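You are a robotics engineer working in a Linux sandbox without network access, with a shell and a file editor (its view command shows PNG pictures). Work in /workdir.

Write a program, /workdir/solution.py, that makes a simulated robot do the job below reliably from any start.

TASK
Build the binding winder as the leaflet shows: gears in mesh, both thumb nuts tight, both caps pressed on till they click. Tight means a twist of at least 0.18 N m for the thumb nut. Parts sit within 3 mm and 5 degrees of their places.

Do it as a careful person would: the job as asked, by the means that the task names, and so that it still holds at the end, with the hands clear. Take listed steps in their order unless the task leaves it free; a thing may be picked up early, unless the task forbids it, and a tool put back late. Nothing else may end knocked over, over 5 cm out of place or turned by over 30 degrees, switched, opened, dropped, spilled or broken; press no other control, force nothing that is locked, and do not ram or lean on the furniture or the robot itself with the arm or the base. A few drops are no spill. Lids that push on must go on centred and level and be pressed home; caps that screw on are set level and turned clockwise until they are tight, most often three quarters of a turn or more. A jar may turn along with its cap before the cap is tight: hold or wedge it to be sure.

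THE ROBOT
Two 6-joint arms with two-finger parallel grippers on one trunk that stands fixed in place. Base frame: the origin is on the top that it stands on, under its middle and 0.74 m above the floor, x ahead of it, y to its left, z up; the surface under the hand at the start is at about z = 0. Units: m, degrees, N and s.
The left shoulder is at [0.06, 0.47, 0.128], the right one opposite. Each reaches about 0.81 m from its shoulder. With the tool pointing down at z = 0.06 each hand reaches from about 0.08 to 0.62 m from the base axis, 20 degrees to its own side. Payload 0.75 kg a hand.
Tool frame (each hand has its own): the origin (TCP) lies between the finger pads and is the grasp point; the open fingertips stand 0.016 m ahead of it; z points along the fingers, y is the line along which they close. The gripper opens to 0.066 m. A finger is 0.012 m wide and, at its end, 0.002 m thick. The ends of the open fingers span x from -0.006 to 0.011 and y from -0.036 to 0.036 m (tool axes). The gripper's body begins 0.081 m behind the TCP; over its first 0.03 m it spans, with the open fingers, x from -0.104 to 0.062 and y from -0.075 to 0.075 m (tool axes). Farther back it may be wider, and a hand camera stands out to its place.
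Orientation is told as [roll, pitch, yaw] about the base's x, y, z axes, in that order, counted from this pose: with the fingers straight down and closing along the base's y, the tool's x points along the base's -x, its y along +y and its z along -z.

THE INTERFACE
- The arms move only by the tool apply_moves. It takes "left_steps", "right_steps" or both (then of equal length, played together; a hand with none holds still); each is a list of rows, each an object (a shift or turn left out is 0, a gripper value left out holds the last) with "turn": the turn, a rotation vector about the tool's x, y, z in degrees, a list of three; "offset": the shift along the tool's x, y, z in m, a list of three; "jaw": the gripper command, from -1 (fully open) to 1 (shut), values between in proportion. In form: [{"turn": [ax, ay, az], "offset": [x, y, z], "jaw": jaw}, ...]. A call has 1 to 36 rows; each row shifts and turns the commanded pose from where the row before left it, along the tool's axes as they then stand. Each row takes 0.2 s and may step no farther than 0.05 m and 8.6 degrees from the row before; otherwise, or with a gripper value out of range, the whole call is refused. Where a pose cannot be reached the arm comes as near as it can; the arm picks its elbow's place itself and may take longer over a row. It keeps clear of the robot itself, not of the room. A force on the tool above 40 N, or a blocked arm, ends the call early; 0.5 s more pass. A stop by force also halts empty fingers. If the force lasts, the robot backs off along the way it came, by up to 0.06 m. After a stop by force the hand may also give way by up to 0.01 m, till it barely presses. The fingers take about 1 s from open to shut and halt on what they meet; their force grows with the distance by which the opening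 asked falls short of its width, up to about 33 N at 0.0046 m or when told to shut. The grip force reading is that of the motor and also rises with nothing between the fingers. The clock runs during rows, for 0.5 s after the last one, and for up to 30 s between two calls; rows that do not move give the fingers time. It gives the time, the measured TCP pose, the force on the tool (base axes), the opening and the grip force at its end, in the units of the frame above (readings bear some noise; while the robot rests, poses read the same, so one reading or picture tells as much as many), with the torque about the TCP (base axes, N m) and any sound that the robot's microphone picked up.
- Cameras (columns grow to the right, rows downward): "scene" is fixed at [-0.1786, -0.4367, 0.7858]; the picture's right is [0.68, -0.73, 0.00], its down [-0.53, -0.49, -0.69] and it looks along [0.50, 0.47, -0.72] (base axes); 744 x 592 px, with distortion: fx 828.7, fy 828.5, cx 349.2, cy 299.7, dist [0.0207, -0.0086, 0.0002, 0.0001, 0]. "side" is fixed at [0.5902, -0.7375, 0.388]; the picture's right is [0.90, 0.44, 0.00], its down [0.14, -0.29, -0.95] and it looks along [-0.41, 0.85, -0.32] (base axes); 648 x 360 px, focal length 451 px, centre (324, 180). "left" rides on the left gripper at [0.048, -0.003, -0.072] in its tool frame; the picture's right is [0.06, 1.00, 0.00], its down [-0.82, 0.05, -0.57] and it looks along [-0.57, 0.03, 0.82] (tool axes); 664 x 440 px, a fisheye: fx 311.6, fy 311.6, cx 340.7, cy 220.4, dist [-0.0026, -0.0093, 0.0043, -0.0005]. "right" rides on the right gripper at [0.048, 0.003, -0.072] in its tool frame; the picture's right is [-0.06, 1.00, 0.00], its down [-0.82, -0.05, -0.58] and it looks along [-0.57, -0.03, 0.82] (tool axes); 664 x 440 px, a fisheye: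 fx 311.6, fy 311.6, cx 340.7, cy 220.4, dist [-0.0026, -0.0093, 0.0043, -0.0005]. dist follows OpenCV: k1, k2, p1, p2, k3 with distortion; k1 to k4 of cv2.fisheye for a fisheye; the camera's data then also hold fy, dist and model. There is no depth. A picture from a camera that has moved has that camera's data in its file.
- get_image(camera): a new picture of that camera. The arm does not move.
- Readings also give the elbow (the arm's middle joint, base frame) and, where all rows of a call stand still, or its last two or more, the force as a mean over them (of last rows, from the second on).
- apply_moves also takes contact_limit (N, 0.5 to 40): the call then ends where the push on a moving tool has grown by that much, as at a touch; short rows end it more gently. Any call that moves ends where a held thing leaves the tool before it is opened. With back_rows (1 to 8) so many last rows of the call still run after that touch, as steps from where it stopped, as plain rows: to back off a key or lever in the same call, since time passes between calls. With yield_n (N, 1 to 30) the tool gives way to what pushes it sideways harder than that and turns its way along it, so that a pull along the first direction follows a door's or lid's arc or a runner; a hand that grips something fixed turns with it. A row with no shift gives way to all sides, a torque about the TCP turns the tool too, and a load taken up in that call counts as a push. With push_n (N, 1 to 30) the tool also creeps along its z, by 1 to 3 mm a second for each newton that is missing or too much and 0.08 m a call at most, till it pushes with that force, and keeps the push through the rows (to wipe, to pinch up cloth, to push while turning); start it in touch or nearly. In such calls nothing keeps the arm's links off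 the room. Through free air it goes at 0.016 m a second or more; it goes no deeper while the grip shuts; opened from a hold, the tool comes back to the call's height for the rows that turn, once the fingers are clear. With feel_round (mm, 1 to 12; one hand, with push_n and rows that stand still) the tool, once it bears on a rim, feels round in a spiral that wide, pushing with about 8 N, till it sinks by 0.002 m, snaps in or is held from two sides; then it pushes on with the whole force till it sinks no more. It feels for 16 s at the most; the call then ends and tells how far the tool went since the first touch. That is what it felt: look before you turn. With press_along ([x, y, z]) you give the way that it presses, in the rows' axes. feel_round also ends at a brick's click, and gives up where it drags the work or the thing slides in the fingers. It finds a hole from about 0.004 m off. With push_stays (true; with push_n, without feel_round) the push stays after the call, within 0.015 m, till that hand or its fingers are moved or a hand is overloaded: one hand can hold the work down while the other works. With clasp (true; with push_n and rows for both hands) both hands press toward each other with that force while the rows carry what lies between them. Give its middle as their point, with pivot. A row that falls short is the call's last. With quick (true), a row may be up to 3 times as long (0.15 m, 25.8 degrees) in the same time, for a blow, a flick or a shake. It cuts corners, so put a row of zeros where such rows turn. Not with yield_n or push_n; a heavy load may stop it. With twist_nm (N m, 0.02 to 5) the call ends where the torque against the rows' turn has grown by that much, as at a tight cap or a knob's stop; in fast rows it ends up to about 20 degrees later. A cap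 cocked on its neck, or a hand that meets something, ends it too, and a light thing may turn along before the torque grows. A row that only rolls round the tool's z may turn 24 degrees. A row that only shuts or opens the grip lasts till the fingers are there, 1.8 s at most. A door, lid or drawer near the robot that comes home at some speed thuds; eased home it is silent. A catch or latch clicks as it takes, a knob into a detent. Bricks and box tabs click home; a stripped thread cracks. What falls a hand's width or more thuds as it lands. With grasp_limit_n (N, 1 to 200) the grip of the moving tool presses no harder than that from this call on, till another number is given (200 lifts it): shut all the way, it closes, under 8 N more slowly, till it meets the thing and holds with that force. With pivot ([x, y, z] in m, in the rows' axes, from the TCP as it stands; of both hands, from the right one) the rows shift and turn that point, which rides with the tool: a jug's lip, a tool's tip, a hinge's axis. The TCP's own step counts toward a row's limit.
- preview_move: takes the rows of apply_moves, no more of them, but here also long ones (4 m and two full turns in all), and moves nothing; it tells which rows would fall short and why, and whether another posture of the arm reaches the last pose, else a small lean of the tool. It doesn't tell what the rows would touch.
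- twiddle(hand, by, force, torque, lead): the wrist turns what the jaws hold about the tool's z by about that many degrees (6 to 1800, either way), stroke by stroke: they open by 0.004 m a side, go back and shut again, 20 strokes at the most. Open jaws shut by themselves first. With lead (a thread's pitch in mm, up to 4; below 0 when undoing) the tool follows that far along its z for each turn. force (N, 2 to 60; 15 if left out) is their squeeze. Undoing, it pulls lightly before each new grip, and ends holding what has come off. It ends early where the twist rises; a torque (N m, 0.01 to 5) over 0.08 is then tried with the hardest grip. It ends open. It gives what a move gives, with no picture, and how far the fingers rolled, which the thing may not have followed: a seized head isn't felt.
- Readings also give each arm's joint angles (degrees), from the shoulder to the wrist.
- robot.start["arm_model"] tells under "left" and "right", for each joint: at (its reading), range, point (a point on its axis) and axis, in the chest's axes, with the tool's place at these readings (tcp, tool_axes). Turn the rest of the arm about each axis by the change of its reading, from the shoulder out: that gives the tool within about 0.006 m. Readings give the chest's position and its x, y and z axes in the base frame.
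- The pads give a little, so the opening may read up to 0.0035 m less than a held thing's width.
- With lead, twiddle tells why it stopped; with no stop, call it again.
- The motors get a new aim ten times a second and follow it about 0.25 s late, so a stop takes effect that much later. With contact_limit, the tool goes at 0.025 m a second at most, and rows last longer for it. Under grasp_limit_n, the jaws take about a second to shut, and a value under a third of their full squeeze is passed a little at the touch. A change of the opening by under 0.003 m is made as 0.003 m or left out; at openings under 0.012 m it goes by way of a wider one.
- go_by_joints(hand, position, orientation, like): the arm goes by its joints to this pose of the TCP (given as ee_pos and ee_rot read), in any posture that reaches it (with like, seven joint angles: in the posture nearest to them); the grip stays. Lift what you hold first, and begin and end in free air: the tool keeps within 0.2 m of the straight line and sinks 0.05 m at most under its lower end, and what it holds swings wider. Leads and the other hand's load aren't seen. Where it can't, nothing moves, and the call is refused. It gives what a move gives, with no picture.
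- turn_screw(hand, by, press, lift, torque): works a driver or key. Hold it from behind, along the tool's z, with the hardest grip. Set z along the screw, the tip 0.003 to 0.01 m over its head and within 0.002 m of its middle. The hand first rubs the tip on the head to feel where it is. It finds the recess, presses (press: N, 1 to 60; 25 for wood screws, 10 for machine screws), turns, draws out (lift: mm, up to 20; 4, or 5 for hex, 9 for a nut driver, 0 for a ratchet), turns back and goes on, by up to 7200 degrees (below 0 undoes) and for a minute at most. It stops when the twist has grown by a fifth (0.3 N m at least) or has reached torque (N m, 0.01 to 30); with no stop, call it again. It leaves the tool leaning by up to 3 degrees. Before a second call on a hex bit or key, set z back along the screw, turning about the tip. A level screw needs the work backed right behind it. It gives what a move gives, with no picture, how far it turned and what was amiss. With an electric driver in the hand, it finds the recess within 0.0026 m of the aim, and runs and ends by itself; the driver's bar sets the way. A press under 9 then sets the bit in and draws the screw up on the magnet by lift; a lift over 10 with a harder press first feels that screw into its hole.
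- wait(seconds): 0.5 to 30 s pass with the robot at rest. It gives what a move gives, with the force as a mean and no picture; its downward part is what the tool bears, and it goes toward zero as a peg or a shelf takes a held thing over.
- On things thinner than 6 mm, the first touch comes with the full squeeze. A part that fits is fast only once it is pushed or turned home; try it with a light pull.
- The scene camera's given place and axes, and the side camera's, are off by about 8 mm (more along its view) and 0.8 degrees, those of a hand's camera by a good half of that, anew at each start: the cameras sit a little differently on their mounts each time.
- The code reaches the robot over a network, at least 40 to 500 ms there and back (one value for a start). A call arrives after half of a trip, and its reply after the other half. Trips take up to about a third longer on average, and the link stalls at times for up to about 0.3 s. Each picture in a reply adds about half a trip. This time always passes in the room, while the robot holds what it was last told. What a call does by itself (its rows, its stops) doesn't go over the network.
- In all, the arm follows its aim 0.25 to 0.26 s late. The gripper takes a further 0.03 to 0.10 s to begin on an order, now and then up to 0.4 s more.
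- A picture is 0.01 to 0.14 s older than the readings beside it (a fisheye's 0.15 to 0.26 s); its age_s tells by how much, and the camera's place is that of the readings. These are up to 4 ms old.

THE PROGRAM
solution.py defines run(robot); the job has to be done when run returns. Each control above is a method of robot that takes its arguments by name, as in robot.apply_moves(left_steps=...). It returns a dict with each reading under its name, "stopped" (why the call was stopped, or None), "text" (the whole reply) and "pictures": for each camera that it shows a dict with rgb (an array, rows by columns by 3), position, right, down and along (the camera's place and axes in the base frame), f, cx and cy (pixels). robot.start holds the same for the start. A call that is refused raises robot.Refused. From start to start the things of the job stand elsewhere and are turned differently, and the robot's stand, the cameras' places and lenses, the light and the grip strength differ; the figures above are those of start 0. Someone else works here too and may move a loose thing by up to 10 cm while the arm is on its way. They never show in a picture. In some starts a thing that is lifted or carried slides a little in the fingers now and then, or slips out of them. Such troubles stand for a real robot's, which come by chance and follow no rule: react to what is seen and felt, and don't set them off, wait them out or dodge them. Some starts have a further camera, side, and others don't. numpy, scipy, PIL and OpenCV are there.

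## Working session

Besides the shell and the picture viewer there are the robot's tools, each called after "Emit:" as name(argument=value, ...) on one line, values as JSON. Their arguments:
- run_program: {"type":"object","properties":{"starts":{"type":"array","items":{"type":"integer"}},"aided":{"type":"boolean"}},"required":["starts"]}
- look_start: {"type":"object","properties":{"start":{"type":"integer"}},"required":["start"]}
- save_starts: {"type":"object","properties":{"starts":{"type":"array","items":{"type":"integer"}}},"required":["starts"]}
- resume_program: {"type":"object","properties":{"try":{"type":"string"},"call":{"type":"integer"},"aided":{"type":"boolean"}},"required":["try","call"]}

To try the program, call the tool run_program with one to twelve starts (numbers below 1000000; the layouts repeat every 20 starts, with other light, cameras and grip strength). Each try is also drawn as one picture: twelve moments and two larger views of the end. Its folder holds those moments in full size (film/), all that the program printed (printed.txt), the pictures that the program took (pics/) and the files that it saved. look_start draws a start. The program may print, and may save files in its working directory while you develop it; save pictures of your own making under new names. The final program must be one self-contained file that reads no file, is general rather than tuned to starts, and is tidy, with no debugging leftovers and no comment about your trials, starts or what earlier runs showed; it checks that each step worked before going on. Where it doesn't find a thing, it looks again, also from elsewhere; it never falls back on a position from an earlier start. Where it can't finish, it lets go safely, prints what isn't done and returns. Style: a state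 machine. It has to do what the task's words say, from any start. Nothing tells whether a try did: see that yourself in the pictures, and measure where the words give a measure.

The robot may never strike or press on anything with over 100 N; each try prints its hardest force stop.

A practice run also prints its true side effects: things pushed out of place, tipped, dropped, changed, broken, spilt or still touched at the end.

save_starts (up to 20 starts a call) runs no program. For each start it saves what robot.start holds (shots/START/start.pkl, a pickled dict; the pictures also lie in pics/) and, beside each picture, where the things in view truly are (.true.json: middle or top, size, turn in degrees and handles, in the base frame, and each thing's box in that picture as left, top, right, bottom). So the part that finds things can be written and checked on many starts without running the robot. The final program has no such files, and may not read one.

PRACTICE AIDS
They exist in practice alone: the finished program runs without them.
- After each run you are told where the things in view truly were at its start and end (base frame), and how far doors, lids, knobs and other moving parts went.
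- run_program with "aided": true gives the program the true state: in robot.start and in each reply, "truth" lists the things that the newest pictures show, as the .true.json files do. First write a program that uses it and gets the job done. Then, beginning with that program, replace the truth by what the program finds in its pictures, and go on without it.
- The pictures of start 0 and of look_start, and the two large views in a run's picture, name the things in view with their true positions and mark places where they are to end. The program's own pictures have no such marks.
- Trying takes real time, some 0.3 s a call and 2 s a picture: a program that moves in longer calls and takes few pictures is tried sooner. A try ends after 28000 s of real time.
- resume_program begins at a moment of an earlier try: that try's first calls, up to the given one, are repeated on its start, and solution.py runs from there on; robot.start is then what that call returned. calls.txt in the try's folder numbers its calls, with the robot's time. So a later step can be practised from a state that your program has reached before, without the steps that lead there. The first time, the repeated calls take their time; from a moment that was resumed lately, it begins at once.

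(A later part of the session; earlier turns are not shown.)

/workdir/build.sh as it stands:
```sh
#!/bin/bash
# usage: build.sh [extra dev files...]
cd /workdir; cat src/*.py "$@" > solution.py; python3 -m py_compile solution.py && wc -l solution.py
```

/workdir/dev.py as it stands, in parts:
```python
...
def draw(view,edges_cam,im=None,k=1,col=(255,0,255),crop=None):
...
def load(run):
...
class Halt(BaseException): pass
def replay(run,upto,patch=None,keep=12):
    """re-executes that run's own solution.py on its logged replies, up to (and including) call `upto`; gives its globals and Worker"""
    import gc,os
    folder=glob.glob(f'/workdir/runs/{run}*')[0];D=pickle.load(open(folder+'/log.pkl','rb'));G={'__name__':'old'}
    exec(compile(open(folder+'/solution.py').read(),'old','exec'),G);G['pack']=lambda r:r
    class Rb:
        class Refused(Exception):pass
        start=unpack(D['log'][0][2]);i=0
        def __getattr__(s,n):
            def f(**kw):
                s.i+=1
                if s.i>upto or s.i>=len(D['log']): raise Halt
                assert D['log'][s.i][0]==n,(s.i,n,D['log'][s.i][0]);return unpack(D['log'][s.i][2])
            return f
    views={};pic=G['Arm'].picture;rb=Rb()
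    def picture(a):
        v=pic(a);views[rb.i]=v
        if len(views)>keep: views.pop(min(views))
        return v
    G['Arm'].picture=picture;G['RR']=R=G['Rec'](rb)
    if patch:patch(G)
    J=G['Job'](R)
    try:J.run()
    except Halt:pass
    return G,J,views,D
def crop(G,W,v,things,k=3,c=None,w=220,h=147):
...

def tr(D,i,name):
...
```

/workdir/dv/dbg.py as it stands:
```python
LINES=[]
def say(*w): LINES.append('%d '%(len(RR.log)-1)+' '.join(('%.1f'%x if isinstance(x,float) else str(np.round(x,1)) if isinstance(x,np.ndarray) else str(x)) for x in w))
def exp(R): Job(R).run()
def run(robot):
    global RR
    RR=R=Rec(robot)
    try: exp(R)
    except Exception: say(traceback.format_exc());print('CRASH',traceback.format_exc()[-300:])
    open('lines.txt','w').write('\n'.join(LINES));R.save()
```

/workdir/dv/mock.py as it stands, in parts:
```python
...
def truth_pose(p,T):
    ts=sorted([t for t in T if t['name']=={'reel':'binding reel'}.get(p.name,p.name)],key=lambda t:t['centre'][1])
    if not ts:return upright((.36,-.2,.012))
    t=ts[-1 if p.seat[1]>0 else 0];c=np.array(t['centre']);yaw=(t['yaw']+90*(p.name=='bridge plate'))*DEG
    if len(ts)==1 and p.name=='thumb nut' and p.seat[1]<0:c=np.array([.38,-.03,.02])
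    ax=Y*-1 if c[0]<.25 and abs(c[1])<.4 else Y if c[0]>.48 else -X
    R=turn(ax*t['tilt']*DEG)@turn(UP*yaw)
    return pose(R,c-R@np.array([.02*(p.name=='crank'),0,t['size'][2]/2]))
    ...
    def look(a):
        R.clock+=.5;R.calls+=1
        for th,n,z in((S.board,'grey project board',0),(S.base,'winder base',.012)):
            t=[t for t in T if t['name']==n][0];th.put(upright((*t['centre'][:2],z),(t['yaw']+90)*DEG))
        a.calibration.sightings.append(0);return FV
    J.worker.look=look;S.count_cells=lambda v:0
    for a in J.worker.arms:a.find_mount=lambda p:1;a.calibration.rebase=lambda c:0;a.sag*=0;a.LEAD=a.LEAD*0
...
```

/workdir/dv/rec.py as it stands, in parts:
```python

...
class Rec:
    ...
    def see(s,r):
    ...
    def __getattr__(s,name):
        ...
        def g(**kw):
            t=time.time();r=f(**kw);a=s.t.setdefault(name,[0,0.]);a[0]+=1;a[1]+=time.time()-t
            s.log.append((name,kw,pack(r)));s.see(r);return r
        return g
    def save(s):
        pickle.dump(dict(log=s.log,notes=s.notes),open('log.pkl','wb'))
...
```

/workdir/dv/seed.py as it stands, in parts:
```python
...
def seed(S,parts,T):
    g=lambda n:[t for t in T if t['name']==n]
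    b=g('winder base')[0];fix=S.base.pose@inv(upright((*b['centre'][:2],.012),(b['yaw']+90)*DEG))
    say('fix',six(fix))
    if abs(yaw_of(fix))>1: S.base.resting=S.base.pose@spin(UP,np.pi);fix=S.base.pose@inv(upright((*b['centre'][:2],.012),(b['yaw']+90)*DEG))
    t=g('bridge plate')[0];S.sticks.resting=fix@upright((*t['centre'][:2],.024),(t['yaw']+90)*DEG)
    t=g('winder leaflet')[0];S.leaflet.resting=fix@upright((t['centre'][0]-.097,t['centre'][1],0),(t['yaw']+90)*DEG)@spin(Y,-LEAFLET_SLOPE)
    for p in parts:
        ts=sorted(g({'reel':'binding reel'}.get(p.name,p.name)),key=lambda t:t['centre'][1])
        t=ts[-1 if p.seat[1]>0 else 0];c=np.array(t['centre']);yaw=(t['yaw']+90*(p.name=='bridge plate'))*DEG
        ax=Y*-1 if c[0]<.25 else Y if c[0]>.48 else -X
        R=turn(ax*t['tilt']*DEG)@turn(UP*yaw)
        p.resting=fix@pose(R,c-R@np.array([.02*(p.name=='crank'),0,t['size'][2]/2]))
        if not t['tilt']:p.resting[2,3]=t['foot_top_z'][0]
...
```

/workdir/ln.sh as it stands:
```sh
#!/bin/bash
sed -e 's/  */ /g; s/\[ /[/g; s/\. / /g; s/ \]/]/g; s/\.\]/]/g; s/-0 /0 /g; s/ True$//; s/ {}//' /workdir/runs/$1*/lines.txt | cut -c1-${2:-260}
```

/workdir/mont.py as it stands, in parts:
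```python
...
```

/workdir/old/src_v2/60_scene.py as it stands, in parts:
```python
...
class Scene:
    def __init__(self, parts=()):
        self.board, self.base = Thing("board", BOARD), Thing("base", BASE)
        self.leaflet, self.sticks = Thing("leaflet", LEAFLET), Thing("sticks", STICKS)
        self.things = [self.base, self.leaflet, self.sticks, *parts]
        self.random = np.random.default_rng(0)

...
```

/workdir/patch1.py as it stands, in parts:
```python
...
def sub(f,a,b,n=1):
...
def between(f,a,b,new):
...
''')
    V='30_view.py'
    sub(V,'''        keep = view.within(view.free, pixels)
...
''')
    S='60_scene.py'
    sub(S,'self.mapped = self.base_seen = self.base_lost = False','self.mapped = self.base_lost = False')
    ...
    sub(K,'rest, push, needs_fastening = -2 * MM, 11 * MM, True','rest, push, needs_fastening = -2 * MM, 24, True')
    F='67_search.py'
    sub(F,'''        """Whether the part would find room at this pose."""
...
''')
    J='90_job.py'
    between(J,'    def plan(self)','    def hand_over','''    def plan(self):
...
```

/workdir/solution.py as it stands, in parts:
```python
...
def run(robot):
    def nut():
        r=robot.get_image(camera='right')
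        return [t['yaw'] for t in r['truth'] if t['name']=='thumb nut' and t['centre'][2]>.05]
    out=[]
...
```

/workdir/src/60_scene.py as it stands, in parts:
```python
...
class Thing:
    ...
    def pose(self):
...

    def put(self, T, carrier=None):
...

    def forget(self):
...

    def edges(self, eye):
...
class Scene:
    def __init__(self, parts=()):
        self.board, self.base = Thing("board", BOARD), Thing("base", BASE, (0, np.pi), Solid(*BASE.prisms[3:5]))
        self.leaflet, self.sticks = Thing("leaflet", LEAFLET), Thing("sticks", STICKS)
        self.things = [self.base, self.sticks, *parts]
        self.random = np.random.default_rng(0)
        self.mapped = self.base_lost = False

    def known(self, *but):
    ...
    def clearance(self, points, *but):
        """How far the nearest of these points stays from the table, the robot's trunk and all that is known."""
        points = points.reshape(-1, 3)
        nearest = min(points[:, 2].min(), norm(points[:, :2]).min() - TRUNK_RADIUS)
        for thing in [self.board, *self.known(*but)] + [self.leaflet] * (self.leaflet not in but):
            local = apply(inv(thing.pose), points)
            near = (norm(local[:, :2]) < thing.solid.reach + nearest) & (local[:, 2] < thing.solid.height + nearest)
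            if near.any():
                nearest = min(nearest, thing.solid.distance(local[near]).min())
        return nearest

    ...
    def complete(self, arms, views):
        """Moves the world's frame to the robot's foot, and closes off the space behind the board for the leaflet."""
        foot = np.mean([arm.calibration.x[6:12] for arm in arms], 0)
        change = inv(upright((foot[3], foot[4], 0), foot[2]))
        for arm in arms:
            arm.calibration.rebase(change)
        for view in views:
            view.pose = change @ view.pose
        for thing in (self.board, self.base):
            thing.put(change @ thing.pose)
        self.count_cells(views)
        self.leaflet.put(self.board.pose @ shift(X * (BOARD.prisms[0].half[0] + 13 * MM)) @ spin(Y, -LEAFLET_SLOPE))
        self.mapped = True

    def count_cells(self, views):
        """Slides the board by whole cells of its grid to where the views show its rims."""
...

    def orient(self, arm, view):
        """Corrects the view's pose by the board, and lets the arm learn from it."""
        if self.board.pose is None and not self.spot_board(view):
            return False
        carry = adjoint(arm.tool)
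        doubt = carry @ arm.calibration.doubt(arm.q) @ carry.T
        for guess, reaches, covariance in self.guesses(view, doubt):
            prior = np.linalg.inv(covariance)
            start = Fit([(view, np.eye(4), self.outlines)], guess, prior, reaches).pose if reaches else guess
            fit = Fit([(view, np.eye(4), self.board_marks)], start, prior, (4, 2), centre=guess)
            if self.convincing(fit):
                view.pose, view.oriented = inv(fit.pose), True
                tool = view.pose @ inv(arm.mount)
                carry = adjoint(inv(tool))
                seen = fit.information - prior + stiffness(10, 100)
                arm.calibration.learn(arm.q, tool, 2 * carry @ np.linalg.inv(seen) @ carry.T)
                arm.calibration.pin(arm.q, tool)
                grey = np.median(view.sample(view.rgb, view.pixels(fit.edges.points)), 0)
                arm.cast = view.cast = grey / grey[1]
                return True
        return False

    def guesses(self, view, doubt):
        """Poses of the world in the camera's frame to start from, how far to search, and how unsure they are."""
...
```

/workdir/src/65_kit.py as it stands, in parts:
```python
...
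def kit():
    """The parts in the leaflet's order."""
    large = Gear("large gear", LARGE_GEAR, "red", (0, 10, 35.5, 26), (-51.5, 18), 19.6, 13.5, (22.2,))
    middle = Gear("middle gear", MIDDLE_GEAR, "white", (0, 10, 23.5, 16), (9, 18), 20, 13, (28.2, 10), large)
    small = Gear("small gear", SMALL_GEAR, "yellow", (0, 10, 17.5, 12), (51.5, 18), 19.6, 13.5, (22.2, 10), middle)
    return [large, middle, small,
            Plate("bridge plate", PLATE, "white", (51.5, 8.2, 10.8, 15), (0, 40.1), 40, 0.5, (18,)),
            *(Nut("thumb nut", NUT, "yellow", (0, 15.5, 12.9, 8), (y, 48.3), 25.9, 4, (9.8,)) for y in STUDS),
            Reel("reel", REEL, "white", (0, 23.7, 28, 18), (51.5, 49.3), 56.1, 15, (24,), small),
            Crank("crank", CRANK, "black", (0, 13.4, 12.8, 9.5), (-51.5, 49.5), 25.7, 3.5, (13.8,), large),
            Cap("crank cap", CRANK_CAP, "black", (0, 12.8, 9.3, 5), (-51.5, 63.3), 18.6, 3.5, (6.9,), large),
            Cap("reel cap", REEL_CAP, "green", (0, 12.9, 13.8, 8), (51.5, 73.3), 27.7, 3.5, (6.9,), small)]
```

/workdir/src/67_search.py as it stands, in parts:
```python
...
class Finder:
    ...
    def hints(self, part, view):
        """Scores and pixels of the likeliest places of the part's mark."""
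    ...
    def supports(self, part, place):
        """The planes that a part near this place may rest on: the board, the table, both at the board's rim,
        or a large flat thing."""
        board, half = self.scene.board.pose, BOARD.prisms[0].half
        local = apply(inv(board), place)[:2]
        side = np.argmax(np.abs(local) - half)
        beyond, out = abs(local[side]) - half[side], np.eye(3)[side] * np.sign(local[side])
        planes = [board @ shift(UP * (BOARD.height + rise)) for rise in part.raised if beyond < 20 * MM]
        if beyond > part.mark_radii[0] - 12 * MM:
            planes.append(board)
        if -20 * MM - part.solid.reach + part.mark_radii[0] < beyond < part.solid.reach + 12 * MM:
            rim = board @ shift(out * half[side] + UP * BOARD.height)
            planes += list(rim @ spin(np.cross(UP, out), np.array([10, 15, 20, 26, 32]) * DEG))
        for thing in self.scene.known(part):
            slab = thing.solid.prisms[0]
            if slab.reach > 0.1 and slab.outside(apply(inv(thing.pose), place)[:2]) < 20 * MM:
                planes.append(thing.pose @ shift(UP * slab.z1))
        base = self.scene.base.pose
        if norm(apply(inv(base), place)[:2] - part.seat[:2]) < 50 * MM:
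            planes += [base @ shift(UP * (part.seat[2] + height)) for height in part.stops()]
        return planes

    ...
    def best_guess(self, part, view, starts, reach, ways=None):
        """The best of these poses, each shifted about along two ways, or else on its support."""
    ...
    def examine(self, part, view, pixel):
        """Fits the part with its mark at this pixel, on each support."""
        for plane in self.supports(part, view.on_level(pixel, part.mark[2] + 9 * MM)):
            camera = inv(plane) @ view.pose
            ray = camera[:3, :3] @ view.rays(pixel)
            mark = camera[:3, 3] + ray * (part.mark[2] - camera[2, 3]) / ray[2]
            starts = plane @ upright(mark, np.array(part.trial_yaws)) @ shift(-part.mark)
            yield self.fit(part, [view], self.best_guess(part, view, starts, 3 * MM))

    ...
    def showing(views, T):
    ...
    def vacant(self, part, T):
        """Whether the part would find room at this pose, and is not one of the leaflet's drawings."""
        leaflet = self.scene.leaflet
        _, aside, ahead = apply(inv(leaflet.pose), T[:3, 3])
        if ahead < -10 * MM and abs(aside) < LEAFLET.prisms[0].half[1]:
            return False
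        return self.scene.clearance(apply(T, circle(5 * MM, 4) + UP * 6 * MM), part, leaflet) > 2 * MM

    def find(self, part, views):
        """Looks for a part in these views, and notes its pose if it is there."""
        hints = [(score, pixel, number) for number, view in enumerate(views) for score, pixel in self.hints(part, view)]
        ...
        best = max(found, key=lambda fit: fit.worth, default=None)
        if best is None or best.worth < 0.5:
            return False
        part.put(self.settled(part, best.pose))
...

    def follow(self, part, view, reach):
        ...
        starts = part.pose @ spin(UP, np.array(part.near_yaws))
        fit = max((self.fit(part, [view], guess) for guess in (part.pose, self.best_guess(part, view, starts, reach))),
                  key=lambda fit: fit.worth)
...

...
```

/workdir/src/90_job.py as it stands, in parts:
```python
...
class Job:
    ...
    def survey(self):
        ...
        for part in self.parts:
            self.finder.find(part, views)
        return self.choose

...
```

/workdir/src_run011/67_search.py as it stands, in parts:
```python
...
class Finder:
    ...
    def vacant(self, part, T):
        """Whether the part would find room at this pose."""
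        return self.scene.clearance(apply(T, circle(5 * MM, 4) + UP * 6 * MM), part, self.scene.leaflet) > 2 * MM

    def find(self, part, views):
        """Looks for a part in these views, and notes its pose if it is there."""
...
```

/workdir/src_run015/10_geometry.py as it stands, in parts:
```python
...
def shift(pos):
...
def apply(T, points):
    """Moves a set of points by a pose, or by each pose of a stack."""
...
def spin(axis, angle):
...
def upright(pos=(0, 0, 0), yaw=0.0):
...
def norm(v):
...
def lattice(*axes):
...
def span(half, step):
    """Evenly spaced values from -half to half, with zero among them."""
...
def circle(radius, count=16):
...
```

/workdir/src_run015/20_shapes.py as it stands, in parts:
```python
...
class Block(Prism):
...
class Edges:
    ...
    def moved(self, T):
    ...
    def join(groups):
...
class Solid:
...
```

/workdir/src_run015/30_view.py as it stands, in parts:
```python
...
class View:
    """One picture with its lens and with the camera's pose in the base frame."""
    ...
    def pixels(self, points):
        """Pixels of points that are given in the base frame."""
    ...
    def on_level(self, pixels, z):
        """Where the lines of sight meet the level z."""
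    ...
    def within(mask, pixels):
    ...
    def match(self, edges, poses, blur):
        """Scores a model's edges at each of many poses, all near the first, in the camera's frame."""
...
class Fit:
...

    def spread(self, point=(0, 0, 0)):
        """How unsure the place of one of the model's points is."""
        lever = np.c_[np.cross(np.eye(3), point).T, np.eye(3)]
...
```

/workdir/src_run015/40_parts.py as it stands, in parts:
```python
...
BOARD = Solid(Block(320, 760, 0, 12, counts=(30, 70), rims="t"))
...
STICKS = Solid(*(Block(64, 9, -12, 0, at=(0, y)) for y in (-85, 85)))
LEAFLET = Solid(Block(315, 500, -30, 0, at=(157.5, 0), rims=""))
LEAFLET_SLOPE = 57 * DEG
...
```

View /workdir/shots/3/pics/000_scene.png

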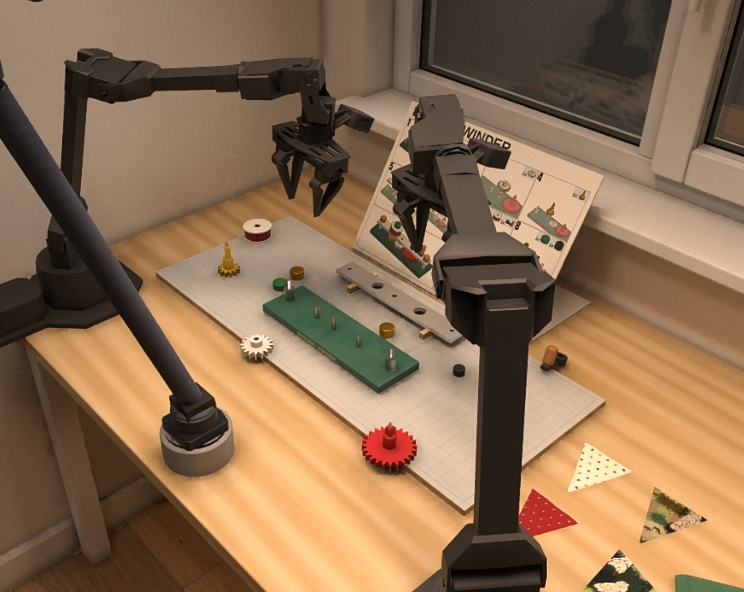

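```bash
cd /workdir; cat > t.py <<'E'
from dev import *
import io,contextlib
SHEET=Solid(Block(315,420,-1,0,at=(157.5,0),counts=(40,40),rims="t"))
for run in sys.argv[1:]:
    def patch(G):
        S=G['Scene'];old=S.complete
        def comp(self,arms,views):
            old(self,arms,views);pickle.dump((self.board.pose,[(v.pose,v.rgb.astype(np.float16),v.free,v.focal,v.centre,v.dist) for v in views]),open(f'/tmp/sv_{run}.pkl','wb'));raise Halt
        S.complete=comp
    G,J,views,D=replay(run,60,patch)
    print(run,tr(D,25,'winder leaflet'),tr(D,25,'grey project board'),J.scene.board.pose[:2,3]/MM)
    del G,J,views,D
E
time python3 t.py 015_start40 015_start41 015_start43 015_start44 015_start45 015_start48 015_start52
```

```text
015_start40 [([629, 33, 133], -91.0, 0)] [([350, 50, 12], -90.0, 0)] [352.74  47.07]
015_start41 [([625, 100, 133], -90.0, 0)] [([350, 100, 12], -90.0, 0)] [350.81  98.47]
015_start43 [([625, 50, 133], -90.0, 0)] [([350, 50, 12], -90.0, 0)] [353.22  50.76]
015_start44 [([623, 56, 133], -90.0, 0)] [([350, 50, 12], -90.0, 0)] [353.49  48.3 ]
015_start45 [([631, 53, 133], -90.0, 0)] [([350, 50, 12], -90.0, 0)] [357.81  46.21]
015_start48 [([625, 32, 133], -90.0, 0)] [([350, 50, 12], -90.0, 0)] [330.63  51.55]
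015_start52 [([625, 50, 133], -90.0, 0)] [([350, 50, 12], -90.0, 0)] [348.89  55.95]
real	0m10.596s
user	0m9.935s
sys	0m0.996s
```

```bash
cd /workdir; cat > t.py <<'E'
from dev import *
SHEET=Solid(Block(315,420,-1,0,at=(157.5,0),counts=(40,40),rims="t"))
def mk(t):
    v=View(dict(rgb=np.zeros((440,664,3)),f=t[3][0],fy=t[3][1],cx=t[4][0],cy=t[4][1],model='fisheye',dist=t[5],right=X,down=Y,along=UP,position=(0,0,0)));v.pose=t[0];v.rgb=np.float32(t[1]);v.free=t[2];return v
ims=[]
for run,ty in zip((40,41,43,44,45,48,52),(-17,0,0,6,3,-18,0)):
    B,V=pickle.load(open(f'/tmp/sv_015_start{run}.pkl','rb'));V=[mk(t) for t in V]
    S=Scene();S.board.put(B);t0=time.time()
    def say(*w):print(*w,end=' ')
    S.count_cells.__func__.__globals__['say']=say
    S.count_cells(V);B=S.board.pose
    off=lattice(span(12,2)+178,span(60,2),(0,))*MM
    g=B@shift(off)@spin(Y,-LEAFLET_SLOPE);mid=B@shift(X*.178)@spin(Y,-LEAFLET_SLOPE)
    sc=sum(v.match(SHEET.edges(apply(inv(mid),v.pose[:3,3])),inv(v.pose)@g,2) for v in V).reshape(13,-1)
    i=np.argmax(sc);print(run,ty,off[i]/MM,'%.2f'%sc.max(),'alt %.2f'%sc[:,np.abs(span(60,2)-off[i][1]/MM)>12].max(),'%.1fs'%(time.time()-t0))
    if run in(40,48):
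        for v in (V[1],V[6]):ims.append(draw(v,SHEET.edges(apply(inv(g[i]),v.pose[:3,3])).moved(inv(v.pose)@g[i])))
cv2.imwrite('o.png',np.vstack([np.hstack(ims[:2]),np.hstack(ims[2:])]))
E
python3 t.py
```

```text
cells [0. 0. 0.] [28.08 28.75 40.63] 40 -17 [176. -16.   0.] 2.23 alt 1.35 0.2s
cells [0. 0. 0.] [36.4  36.78 46.02] 41 0 [184.  -2.   0.] 2.60 alt 1.81 0.2s
cells [0. 0. 0.] [27.85 28.17 38.85] 43 0 [170.   0.   0.] 2.66 alt 1.84 0.2s
cells [0. 0. 0.] [35.1  35.25 46.88] 44 6 [170.   6.   0.] 3.03 alt 2.08 0.2s
cells [0. 0. 0.] [33.46 34.47 46.46] 45 3 [190.   8.   0.] 2.51 alt 1.97 0.2s
cells [20.  0.  0.] [30.88 31.05 45.06] 48 -18 [174. -18.   0.] 2.44 alt 1.58 0.2s
cells [0. 0. 0.] [31.36 31.36 45.13] 52 0 [170.   0.   0.] 2.62 alt 1.63 0.2s
```

View /workdir/o.png

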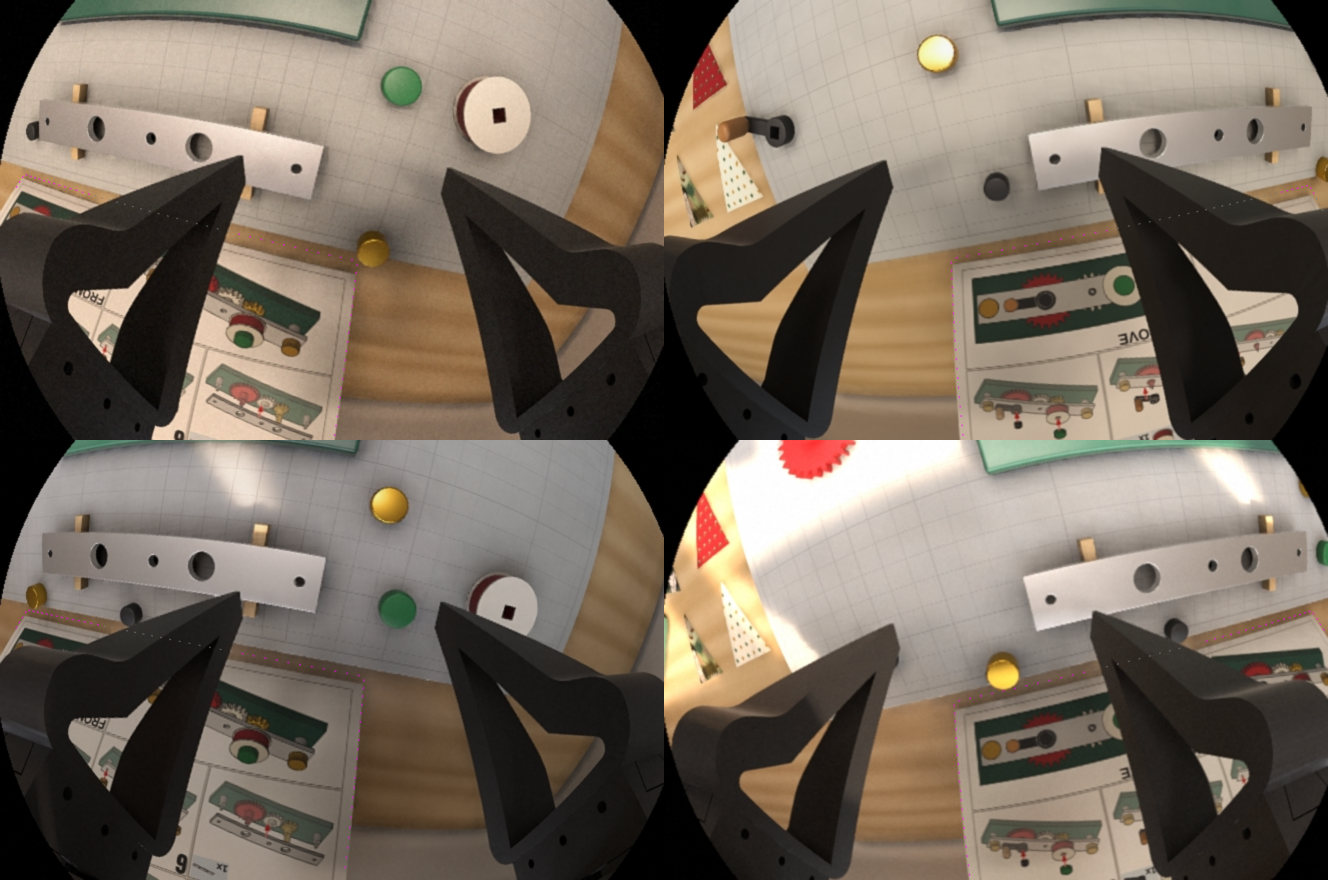

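```bash
cd /workdir; cat > patch3.py <<'E'
from patch1 import sub,between
S='60_scene.py'
between(S,'        self.count_cells(views)','    def orient','''        cells = lattice(span(60, 20), span(60, 20), (0,)) * MM
        board = self.likeliest(BOARD, self.board.pose @ shift(cells[np.argsort(norm(cells))]), views)
        self.board.put(board)
        lean = shift(X * (BOARD.prisms[0].half[0] + 13 * MM)) @ spin(Y, -LEAFLET_SLOPE)
        places = lattice(span(12, 4) + 4, span(80, 2), (0,)) * MM
        seen = self.likeliest(LEAFLET, board @ shift(places[np.argsort(norm(places))]) @ lean, views)
        self.leaflet.put(board @ shift(Y * (inv(board) @ seen)[1, 3]) @ lean)
        say("board", board[:2, 3] / MM, "leaflet", self.leaflet.pose[:2, 3] / MM)
        self.mapped = True

    @staticmethod
    def likeliest(solid, guesses, views):
        scores = [view.match(solid.edges(apply(inv(guesses[0]), view.pose[:3, 3])), inv(view.pose) @ guesses, 2)
                  for view in views]
        return guesses[np.argmax(np.sum(scores, 0))]

''')
sub(S,'''        """Moves the world's frame to the robot's foot, and closes off the space behind the board for the leaflet."""''','''        """Moves the world's frame to the robot's foot, slides the board by whole cells of its grid to where the views
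        show its rims, and finds the leaflet that leans behind it."""''')
sub(S,'self.things = [self.base, self.sticks, *parts]','self.things = [self.base, self.leaflet, self.sticks, *parts]')
sub(S,'for thing in [self.board, *self.known(*but)] + [self.leaflet] * (self.leaflet not in but):','for thing in (self.board, *self.known(*but)):')
sub('40_parts.py','LEAFLET = Solid(Block(315, 500, -30, 0, at=(157.5, 0), rims=""))','''LEAFLET = Solid(Block(315, 420, -1, 0, at=(157.5, 0), counts=(40, 40), rims="t"),
                Block(315, 434, -30, 0, at=(157.5, 0), rims=""))''')
F='67_search.py'
sub(F,'for thing in self.scene.known(part):','for thing in self.scene.known(part, self.scene.leaflet):')
between(F,'''        """Whether the part would find room at this pose''','    def find(','''        """Whether the part would find room at this pose."""
        return self.scene.clearance(apply(T, circle(5 * MM, 4) + UP * 6 * MM), part) > 2 * MM

''')
between('30_view.py','''
    def spread(self''',None,'')
E
python3 patch3.py; tail -5 src/30_view.py; sed -n 140,188p src/20_shapes.py; sed -i 's/S.count_cells=lambda v:0/S.likeliest=lambda so,g,v:g[0]@shift(Y*sum(t["centre"][1]*((t["name"]=="winder leaflet")-(t["name"]=="grey project board")) for t in T)*(so is LEAFLET))/' dv/mock.py;  cp dv/mock.py t.py; time python3 t.py "range(20)" | grep -v built
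```

```text
        miss, merit = (np.take_along_axis(a, best, 1)[:, 0] for a in (misses, merits))
        weight = edges.weight * np.minimum(merit, 1.0) / (1 + (miss / scale) ** 2) ** 2
        shift = np.stack([dot(view.project(points + 1e-5 * axis), normals) - place
                          for axis in relative[:3, :3].T], 1) / 1e-5
        return np.c_[np.cross(edges.points, shift), shift], miss, weight, merit

    def __init__(self, points, along, out, kind=0, weight=1.0):
        self.points, self.along, self.out = points, along, out
        self.kind = np.broadcast_to(kind, len(points))
        self.weight = np.broadcast_to(weight, len(points))

    def __len__(self):
        return len(self.points)

    def __getitem__(self, keep):
        return Edges(self.points[keep], self.along[keep], self.out[keep], self.kind[keep], self.weight[keep])

    def moved(self, T):
        rot = T[:3, :3].T
        return Edges(apply(T, self.points), self.along @ rot, self.out @ rot, self.kind, self.weight)

    @staticmethod
    def join(groups):
        return Edges(*(np.concatenate([getattr(g, name) for g in groups])
                       for name in ("points", "along", "out", "kind", "weight")))


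class Solid:
    def __init__(self, *prisms):
        self.prisms = prisms
        self.height = max(p.z1 for p in prisms)
        self.reach = max(norm(p.at) + p.reach for p in prisms)

    def distance(self, points):
        return np.min([prism.distance(points) for prism in self.prisms if not prism.hole], 0)

    def hides(self, points, eye):
        hidden = np.zeros(len(points), bool)
        for prism in self.prisms:
            if not prism.hole:
                hidden |= prism.crossed(points, eye)
        return hidden

    def all_edges(self, eye):
        parts = [part for prism in self.prisms for part in prism.edges(eye)]
        points, along, out, outline, keep = (np.concatenate(column) for column in zip(*parts))
        return Edges(points, along, out, Edges.STEP, np.where(outline, 1.0, 0.6)), keep

    def edges(self, eye):
        edges, keep = self.all_edges(eye)
        edges = edges[keep]
        return edges[~self.hides(edges.points, eye)]


0 r0 l25 l15 l10 r0 l0 l0 r0 r0 l0 clock 754 calls 374 cpu 3
1 r15 l15 l0 l0 r0 l0 l0 r15 r15 l0 clock 750 calls 372 cpu 3
2 r0 l25 l15 l10 r0 l0 l0 r0 r0 l0 clock 754 calls 374 cpu 3
3 r0 l0 l0 l10 r0 l0 l0 r15 r0 l0 clock 755 calls 372 cpu 3
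4 r15 l15 l0 l10 l15 l0 l0 r0 r0 l0 clock 774 calls 375 cpu 3
5 r15 l25 l0 l10 r0 l0 l0 r0 r0 l0 clock 762 calls 374 cpu 3
6 r15 l0 l0 l10 r0 l0 l0 r0 r0 l0 clock 760 calls 377 cpu 3
7 r0 l15 l0 l10 r0 l0 l0 r0 r0 l0 clock 749 calls 372 cpu 3
8 r0 l15 l0 l10 r0 l0 l0 r0 l15 l0 clock 752 calls 374 cpu 3
9 r15 l0 l15 l10 r0 l0 l0 r0 l0 l0 clock 770 calls 376 cpu 3
10 l15 l0 l0 l0 r0 l0 l0 r15 r15 l0 clock 754 calls 374 cpu 3
11 r0 l15 l0 l10 r0 l0 l0 r0 r0 l0 clock 755 calls 374 cpu 3
12 l15 l15 l15 l10 r0 l0 l0 r0 r0 l0 clock 763 calls 376 cpu 3
13 r0 l15 l0 l10 r0 l0 l0 r0 r0 l0 clock 748 calls 375 cpu 3
14 r0 l15 l0 l10 r0 l0 l0 r0 r0 l0 clock 766 calls 375 cpu 3
15 r0 l0 l15 l10 r15 l0 l0 r0 r0 l0 clock 765 calls 374 cpu 3
16 r0 l15 l15 l10 r0 l0 l0 r0 r0 l0 clock 749 calls 373 cpu 3
17 r15 l15 l0 l10 r0 l0 l0 r0 r0 l0 clock 757 calls 375 cpu 3
18 l15 l15 l0 l10 r0 l0 l0 r0 r0 l0 clock 755 calls 372 cpu 3
19 r0 l15 l0 l10 l15 l0 l0 r0 r0 l0 clock 757 calls 372 cpu 3
real	1m0.322s
user	1m0.317s
sys	0m0.192s
```

```bash
cd /workdir; python3 - <<'E'
from patch1 import sub
sub('40_parts.py','Block(315, 434, -30, 0, at','Block(315, 434, -30, -1, at')
s=open('dev.py').read()
s=s.replace("def replay(run,upto,patch=None,keep=12):","def replay(run,upto,patch=None,keep=12,src=None):").replace("open(folder+'/solution.py').read()","open(src or folder+'/solution.py').read()")
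open('dev.py','w').write(s)
E
./build.sh dv/rec.py dv/dbg.py; cat > t.py <<'E'
from dev import *
for run in sys.argv[1:]:
    def patch(G):
        def stop(s):raise Halt
        G['Job'].choose=stop
    G,J,views,D=replay(run,60,patch,src='solution.py')
    off=np.array(tr(D,25,'grey project board')[0][0])*MM-J.scene.board.pose[:3,3]
    print(run,[l for l in G['LINES'] if 'board' in l],tr(D,25,'winder leaflet')[0][0], [None if p.pose is None else round(min(norm(np.array(t[0][:2])*MM-(apply(p.pose,X*.02*(p.name=='crank')+UP*p.solid.height/2)+off)[:2]) for t in tr(D,25,{'reel':'binding reel'}.get(p.name,p.name)))/MM) for p in J.parts])
    del G,J,views,D
E
time python3 t.py 015_start40 015_start43 015_start45 015_start48
```

```text
2202 solution.py
015_start40 ['22 board [352.7  47.1] leaflet [525.6  29.8]'] [629, 33, 133] [2, 2, 2, 1, 2, 1, 2, 3, 1, 1]
015_start43 ['22 board [353.2  50.8] leaflet [526.2  52.7]'] [625, 50, 133] [3, 2, 3, 1, 2, 1, 4, 4, 3, 2]
015_start45 ['22 board [357.8  46.2] leaflet [530.9  52.4]'] [631, 53, 133] [3, 2, 2, 1, 2, 2, 4, 3, 2, 2]
015_start48 ['22 board [350.6  51.7] leaflet [523.7  34.8]'] [625, 32, 133] [2, 2, 1, 1, 1, 2, 2, 1, 106, 1]
real	0m50.683s
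user	0m50.191s
sys	0m1.201s
```

```bash
cd /workdir; cat > t.py <<'E'
from dev import *
def patch(G):
    def stop(s):raise Halt
    G['Job'].choose=stop
G,J,views,D=replay('015_start48',60,patch,src='solution.py')
print('\n'.join(G['LINES'][-14:]));p=J.parts[8];print(p.pose[:3,3],tr(D,25,'crank cap'),tr(D,0,'crank cap'),tr(D,25,'thumb nut'))
V=J.finder.showing(list(views.values()),p.pose)
cv2.imwrite('o.png',np.hstack([crop(G,None,v,[(p,(255,0,255))],3,p.pose[:3,3],110,110) for v in V[:4]]))
E
python3 t.py;  ./ln.sh 015_start48 | grep -n "crank cap" | head -5
```

```text
22   candidate [490.2 -79.5  17.2] 15.3 0.72 0.34 3
22   candidate [483.3 -79.3  22.1] 18.0 0.70 0.34 3
22   candidate [488.5  30.3  12. ] 0.0 0.58 0.30 3
22   candidate [433.8 181.4  60.5] 30.1 0.74 0.36 2
22   candidate [482.9 187.3  21.7] 17.7 0.68 0.35 3
22   candidate [488.6 187.7  17.6] 14.6 0.65 0.27 3
22   candidate [417.8 124.7  12. ] 0.0 0.58 0.48 4
22   candidate [427.2 -50.5  12. ] 0.0 0.80 0.53 4
22   candidate [398.1 -31.5  32.2] 0.0 0.59 0.34 4
22   candidate [495.8 215.2  15.6] 15.5 0.58 0.35 4
22   candidate [492.3 215.5  18.3] 18.3 0.56 0.35 4
22   candidate [ 346.4 -112.6   30. ] 0.0 0.62 0.20 3
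22   candidate [452.8 251.5  12. ] 0.0 0.97 0.85 1
22 == stop None 44.7
[ 0.43 -0.05  0.01] [([498, 26, 19], 71.0, 0)] [([498, 26, 19], 71.0, 0)] [([380, 224, 20], 6.0, 0), ([495, -123, 20], 43.0, 0)]
393:392 == plan crank cap 752.0
394:392 TROUBLE found no way to bring the crank cap to its place
395:392 == recover crank cap 752.0
396:395 == search crank cap 758.4
433:403 == resume crank cap 784.3
```

View /workdir/o.png

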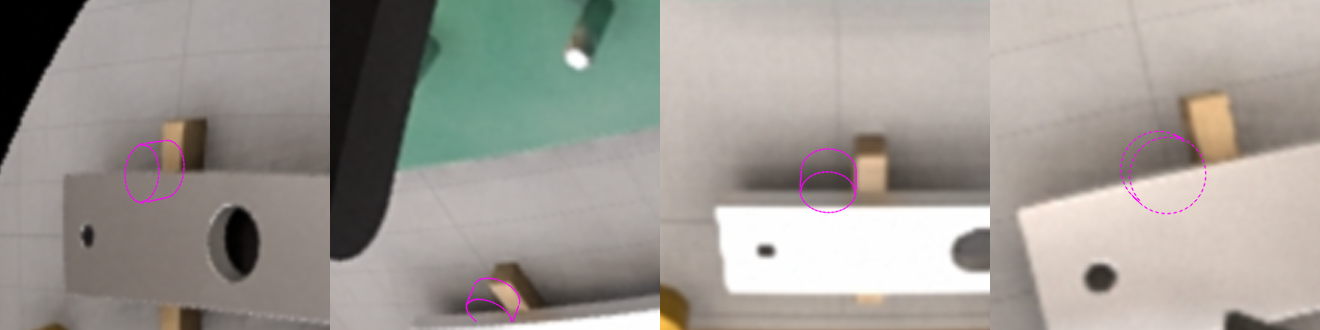

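```bash
cd /workdir; cat > t.py <<'E'
from dev import *
def patch(G):
    def stop(s):raise Halt
    G['Job'].choose=stop
G,J,views,D=replay('015_start48',60,patch,src='solution.py')
p=J.parts[8];p.forget();F=J.finder
H=sorted([(s,px,i) for i,v in views.items() for s,px in F.hints(p,v)],reverse=True)
for s,px,i in H[:22]:print(i,'%.2f'%s,np.round(views[i].on_level(np.array(px),.022)[:2]/MM))
p.put(upright((.4985,.0275,.012)))
V=F.showing(list(views.values()),p.pose)
for v in V:
    f=F.fit(p,[v],p.pose);print('share %.2f paint %.2f shown %.2f'%(f.share,f.paint,f.shown),f.pose[:3,3]/MM)
cv2.imwrite('o.png',np.hstack([crop(G,None,v,[(p,(255,0,255))],3,p.pose[:3,3],110,110) for v in V[:4]]))
E
python3 t.py
```

```text
22 0.63 [424. 162.]
14 0.57 [487.  26.]
5 0.56 [419. -26.]
11 0.56 [503. 229.]
22 0.55 [503. -85.]
3 0.54 [489.  31.]
11 0.52 [503. 191.]
16 0.52 [418. 128.]
11 0.51 [423. -56.]
3 0.50 [505. 223.]
18 0.50 [342. -95.]
9 0.50 [ 63. 570.]
7 0.48 [324. 198.]
22 0.48 [427. -22.]
3 0.48 [508. 135.]
9 0.47 [ 97. 570.]
14 0.47 [506.  73.]
7 0.47 [272. 197.]
3 0.46 [316. 191.]
11 0.45 [107. 358.]
14 0.45 [538.  73.]
22 0.44 [ 111. -346.]
share 0.87 paint 1.00 shown 1.00 [501.74  27.93  12.04]
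share 0.94 paint 1.00 shown 0.49 [498.85  28.68  12.  ]
share 0.74 paint 1.00 shown 1.00 [501.07  29.46  12.03]
share 0.97 paint 1.00 shown 0.52 [497.6   27.34  11.99]
```

View /workdir/o.png

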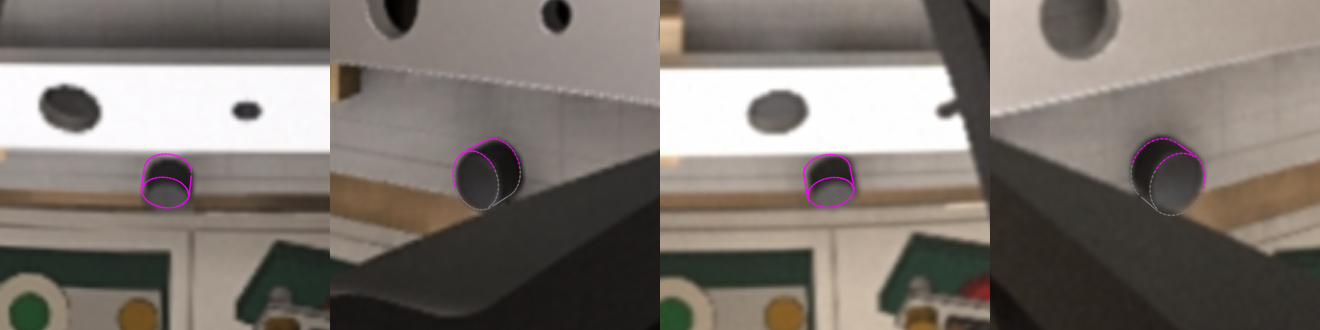

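```bash
cd /workdir; python3 - <<'E'
from patch1 import sub
F='67_search.py'
sub(F,'''        """Fits the part with its mark at this pixel, on each support."""
''','''        """Fits the part with its mark near this pixel, on each support. Of a small part the side may have been taken
        for the top."""
        reach = 12 * MM if len(part.trial_yaws) == 1 else 3 * MM
''')
sub(F,'self.best_guess(part, view, starts, 3 * MM))','self.best_guess(part, view, starts, reach))')
sub(F,'''        if best is None or best.worth < 0.5:
''','''        say("best", part.name, best and "%.2f" % best.worth, *("%.2f" % f.worth for f in sorted(found, key=lambda f: -f.worth) if norm((f.pose - best.pose)[:3, 3]) > 0.02))
        if best is None or best.worth < 0.5:
''')
E
./build.sh dv/rec.py dv/dbg.py; cat > t.py <<'E'
from dev import *
for run in sys.argv[1:]:
    def patch(G):
        def stop(s):raise Halt
        G['Job'].choose=stop
    t0=time.time();G,J,views,D=replay(run,60,patch,src='solution.py')
    off=np.array(tr(D,25,'grey project board')[0][0])*MM-J.scene.board.pose[:3,3]
    print(run,'%.0fs'%(time.time()-t0), [None if p.pose is None else round(min(norm(np.array(t[0][:2])*MM-(apply(p.pose,X*.02*(p.name=='crank')+UP*p.solid.height/2)+off)[:2]) for t in tr(D,25,{'reel':'binding reel'}.get(p.name,p.name)))/MM) for p in J.parts])
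    print('   ',' | '.join(' '.join(w for w in l.split() if w[:2]=='0.')[:9] for l in G['LINES'] if ' best' in l))
    del G,J,views,D
E
ls runs | tr '\n' ' '; time python3 t.py 015_start40 015_start41 015_start43 015_start44 015_start45 015_start48 015_start52
```

```text
2205 solution.py
002_start0 003_start0 004_start0 005_start6 006_start0 007_start1 007_start2 007_start3 007_start4 008_start1 008_start2 009_start2 010_start2 010_start4 011_start22 011_start23 011_start24 011_start25 011_start27 011_start30 012_start0 013_start0 013_start1 014_start0 015_start40 015_start41 015_start43 015_start44 015_start45 015_start48 015_start50 015_start52 016_start52 015_start40 13s [2, 2, 2, 1, 2, 1, 2, 3, 1, 1]
    0.88 | 0.89 | 0.88 | 0.86 | 0.92 | 0.88 | 0.92 | 0.89 0.36 | 0.91 | 0.83
015_start41 10s [1, 1, None, 1, 0, 1, 1, 0, 0, 1]
    0.88 | 0.77 |  | 0.85 | 0.94 0.85 | 0.85 0.58 | 0.86 | 0.91 | 0.82 0.54 | 0.88 0.34
015_start43 13s [3, 2, 3, 1, 2, 1, 4, 4, 3, 2]
    0.80 | 0.78 | 0.77 | 0.83 | 0.88 0.86 | 0.87 | 0.84 | 0.79 0.48 | 0.89 | 0.85
015_start44 11s [1, 1, 1, 0, 0, 1, 1, 0, 0, 1]
    0.78 | 0.86 | 0.75 | 0.85 | 0.93 0.86 | 0.88 | 0.88 | 0.92 | 0.88 | 0.87 0.35
015_start45 11s [3, 2, 2, 1, 2, 2, 4, 3, 2, 2]
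    0.86 | 0.79 | 0.77 | 0.79 | 0.88 0.87 | 0.87 | 0.86 | 0.87 | 0.83 0.50 | 0.89
015_start48 10s [2, 2, 1, 1, 1, 1, 2, 1, 3, 1]
    0.82 | 0.91 | 0.78 0.41 | 0.79 | 0.85 0.84 | 0.84 | 0.92 | 0.90 | 0.73 0.52 | 0.85
015_start52 11s [4, 6, 5, 2, 3, 5, 6, 5, 3, 4]
    0.67 | 0.86 | 0.79 | 0.85 | 0.89 0.89 | 0.89 | 0.86 | 0.90 | 0.89 | 0.91
real	1m18.799s
user	1m18.159s
sys	0m1.688s
```

```bash
cd /workdir; cat > t.py <<'E'
from dev import *
def patch(G):
    def stop(s):raise Halt
    G['Job'].choose=stop
G,J,views,D=replay('015_start41',60,patch,src='solution.py')
p=J.parts[2];F=J.finder;t=tr(D,25,'small gear')[0];print(t)
H=sorted([(s,px,i) for i,v in views.items() for s,px in F.hints(p,v)],reverse=True)
for s,px,i in H[:8]:print(i,'%.2f'%s,np.round(views[i].on_level(np.array(px),.022)[:2]/MM))
p.put(upright((t[0][0]*MM,t[0][1]*MM,t[0][2]*MM-.031),t[1]*DEG))
V=[v for v in views.values() if v.within(v.clear,v.pixels(p.pose[:3,3]))]
for v in V:
    f=F.fit(p,[v],p.pose);print('share %.2f paint %.2f shown %.2f'%(f.share,f.paint,f.shown),f.pose[:3,3]/MM,norm((v.pose-p.pose)[:3,3]))
cv2.imwrite('o.png',np.hstack([crop(G,None,v,[(p,(255,0,255))],3,p.pose[:3,3],110,110) for v in V[:4]]))
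E
python3 t.py; ./ln.sh 015_start41 120 | grep -E "==" | head -8
```

```text
([230, 463, 43], -40.0, 0)
11 0.41 [231. 449.]
11 0.23 [245. 514.]
16 0.13 [ 399. -417.]
16 0.11 [ 413. -417.]
share 0.94 paint 0.00 shown 0.17 [231.73 462.58  12.  ] 0.24797092543765395
share 0.92 paint 1.00 shown 1.00 [231.77 462.62  11.99] 0.390245210044946
0 == survey None 0.0
22 == choose None 45.0
22 == search small gear 45.0
65 == resume small gear 180.0
65 == choose small gear 180.0
65 == plan large gear 180.0
65 == pick large gear 180.0
73 == mount large gear 196.9
```

View /workdir/o.png

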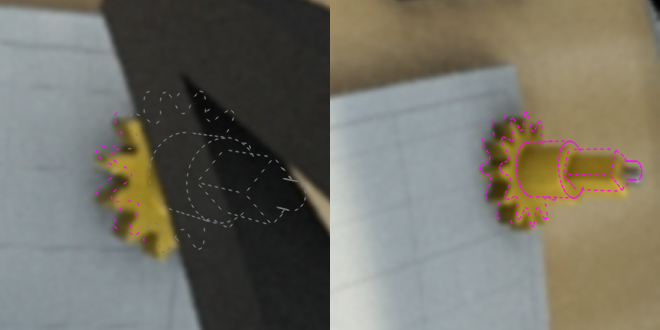

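```bash
cd /workdir; python3 - <<'E'
from patch1 import sub
F='67_search.py'
sub(F,'reach = 12 * MM if len(part.trial_yaws) == 1 else 3 * MM','reach = 3 * MM if len(part.trial_yaws) > 3 else 12 * MM')
sub(F,'''on each support. Of a small part the side may have been taken
        for the top."""''','''on each support. The hint may be off by some way, for a part's
        side can pass for its top."""''')
sub(F,'def find(self, part, views):','def find(self, part, views, least=0.6):')
sub(F,'if best is None or best.worth < 0.5:','if best is None or best.worth < least:')
sub('90_job.py','''                    self.finder.find(part, views)
                if part.pose''','''                    self.finder.find(part, views, 0.5 if turned else 0.6)
                if part.pose''')
E
./build.sh dv/rec.py dv/dbg.py; cat > t.py <<'E'
from dev import *
for run in sys.argv[1:]:
    def patch(G):
        def stop(s):raise Halt
        G['Job'].choose=stop
    t0=time.time();G,J,views,D=replay(run,60,patch,src='solution.py')
    off=np.array(tr(D,25,'grey project board')[0][0])*MM-J.scene.board.pose[:3,3]
    print(run,'%.0fs'%(time.time()-t0), [None if p.pose is None else round(min(norm(np.array(t[0][:2])*MM-(apply(p.pose,X*.02*(p.name=='crank')+UP*p.solid.height/2)+off)[:2]) for t in tr(D,25,{'reel':'binding reel'}.get(p.name,p.name)))/MM) for p in J.parts])
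    print('   ',' | '.join(' '.join(w for w in l.split() if w[:2]=='0.')[:9] for l in G['LINES'] if ' best' in l))
    del G,J,views,D
E
cp t.py dv/surveytest.py; time python3 t.py 015_start40 015_start41 015_start44 015_start45 015_start52
```

```text
2205 solution.py
015_start40 14s [2, 2, 2, 1, 2, 1, 2, 3, 1, 1]
    0.88 | 0.90 | 0.88 | 0.86 | 0.92 | 0.88 | 0.92 | 0.89 0.36 | 0.91 | 0.83
015_start41 11s [1, 1, 1, 1, 0, 1, 1, 0, 0, 1]
    0.88 | 0.77 | 0.75 | 0.85 | 0.94 0.85 | 0.85 | 0.86 | 0.91 | 0.82 0.54 | 0.88 0.34
015_start44 11s [1, 1, 1, 0, 0, 1, 1, 0, 0, 1]
    0.78 | 0.86 | 0.75 | 0.85 | 0.93 0.86 | 0.88 | 0.88 | 0.92 | 0.88 | 0.87 0.35
015_start45 12s [3, 2, 2, 1, 2, 2, 4, 3, 2, 2]
    0.86 | 0.79 | 0.77 0.34 | 0.79 | 0.88 0.87 | 0.87 | 0.86 | 0.87 | 0.83 0.50 | 0.89
015_start52 10s [4, 6, 5, 2, 3, 5, 6, 5, 3, 4]
    0.86 | 0.86 | 0.79 | 0.85 | 0.89 0.89 | 0.89 | 0.86 | 0.90 | 0.89 | 0.91
real	0m58.928s
user	0m58.495s
sys	0m1.253s
```

```bash
cd /workdir; python3 - <<'E'
s=open('dv/rec.py').read()
if 'TOO LONG' not in s:
    s=s.replace("s.see(r);return r","s.see(r)\n            if r.get('clock',0)>1900: raise Exception('TOO LONG')\n            return r")
open('dv/rec.py','w').write(s)
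E
./build.sh dv/rec.py dv/dbg.py; cp dv/mock.py t.py; python3 t.py "[3,10]"
```

```text
2207 solution.py
The winder is built.
3 r0 l0 l0 l10 r0 l0 l0 r15 r0 l0 clock 755 calls 372 cpu 3
The winder is built.
10 l15 l0 l0 l0 r0 l0 l0 r15 r15 l0 clock 754 calls 374 cpu 3
```

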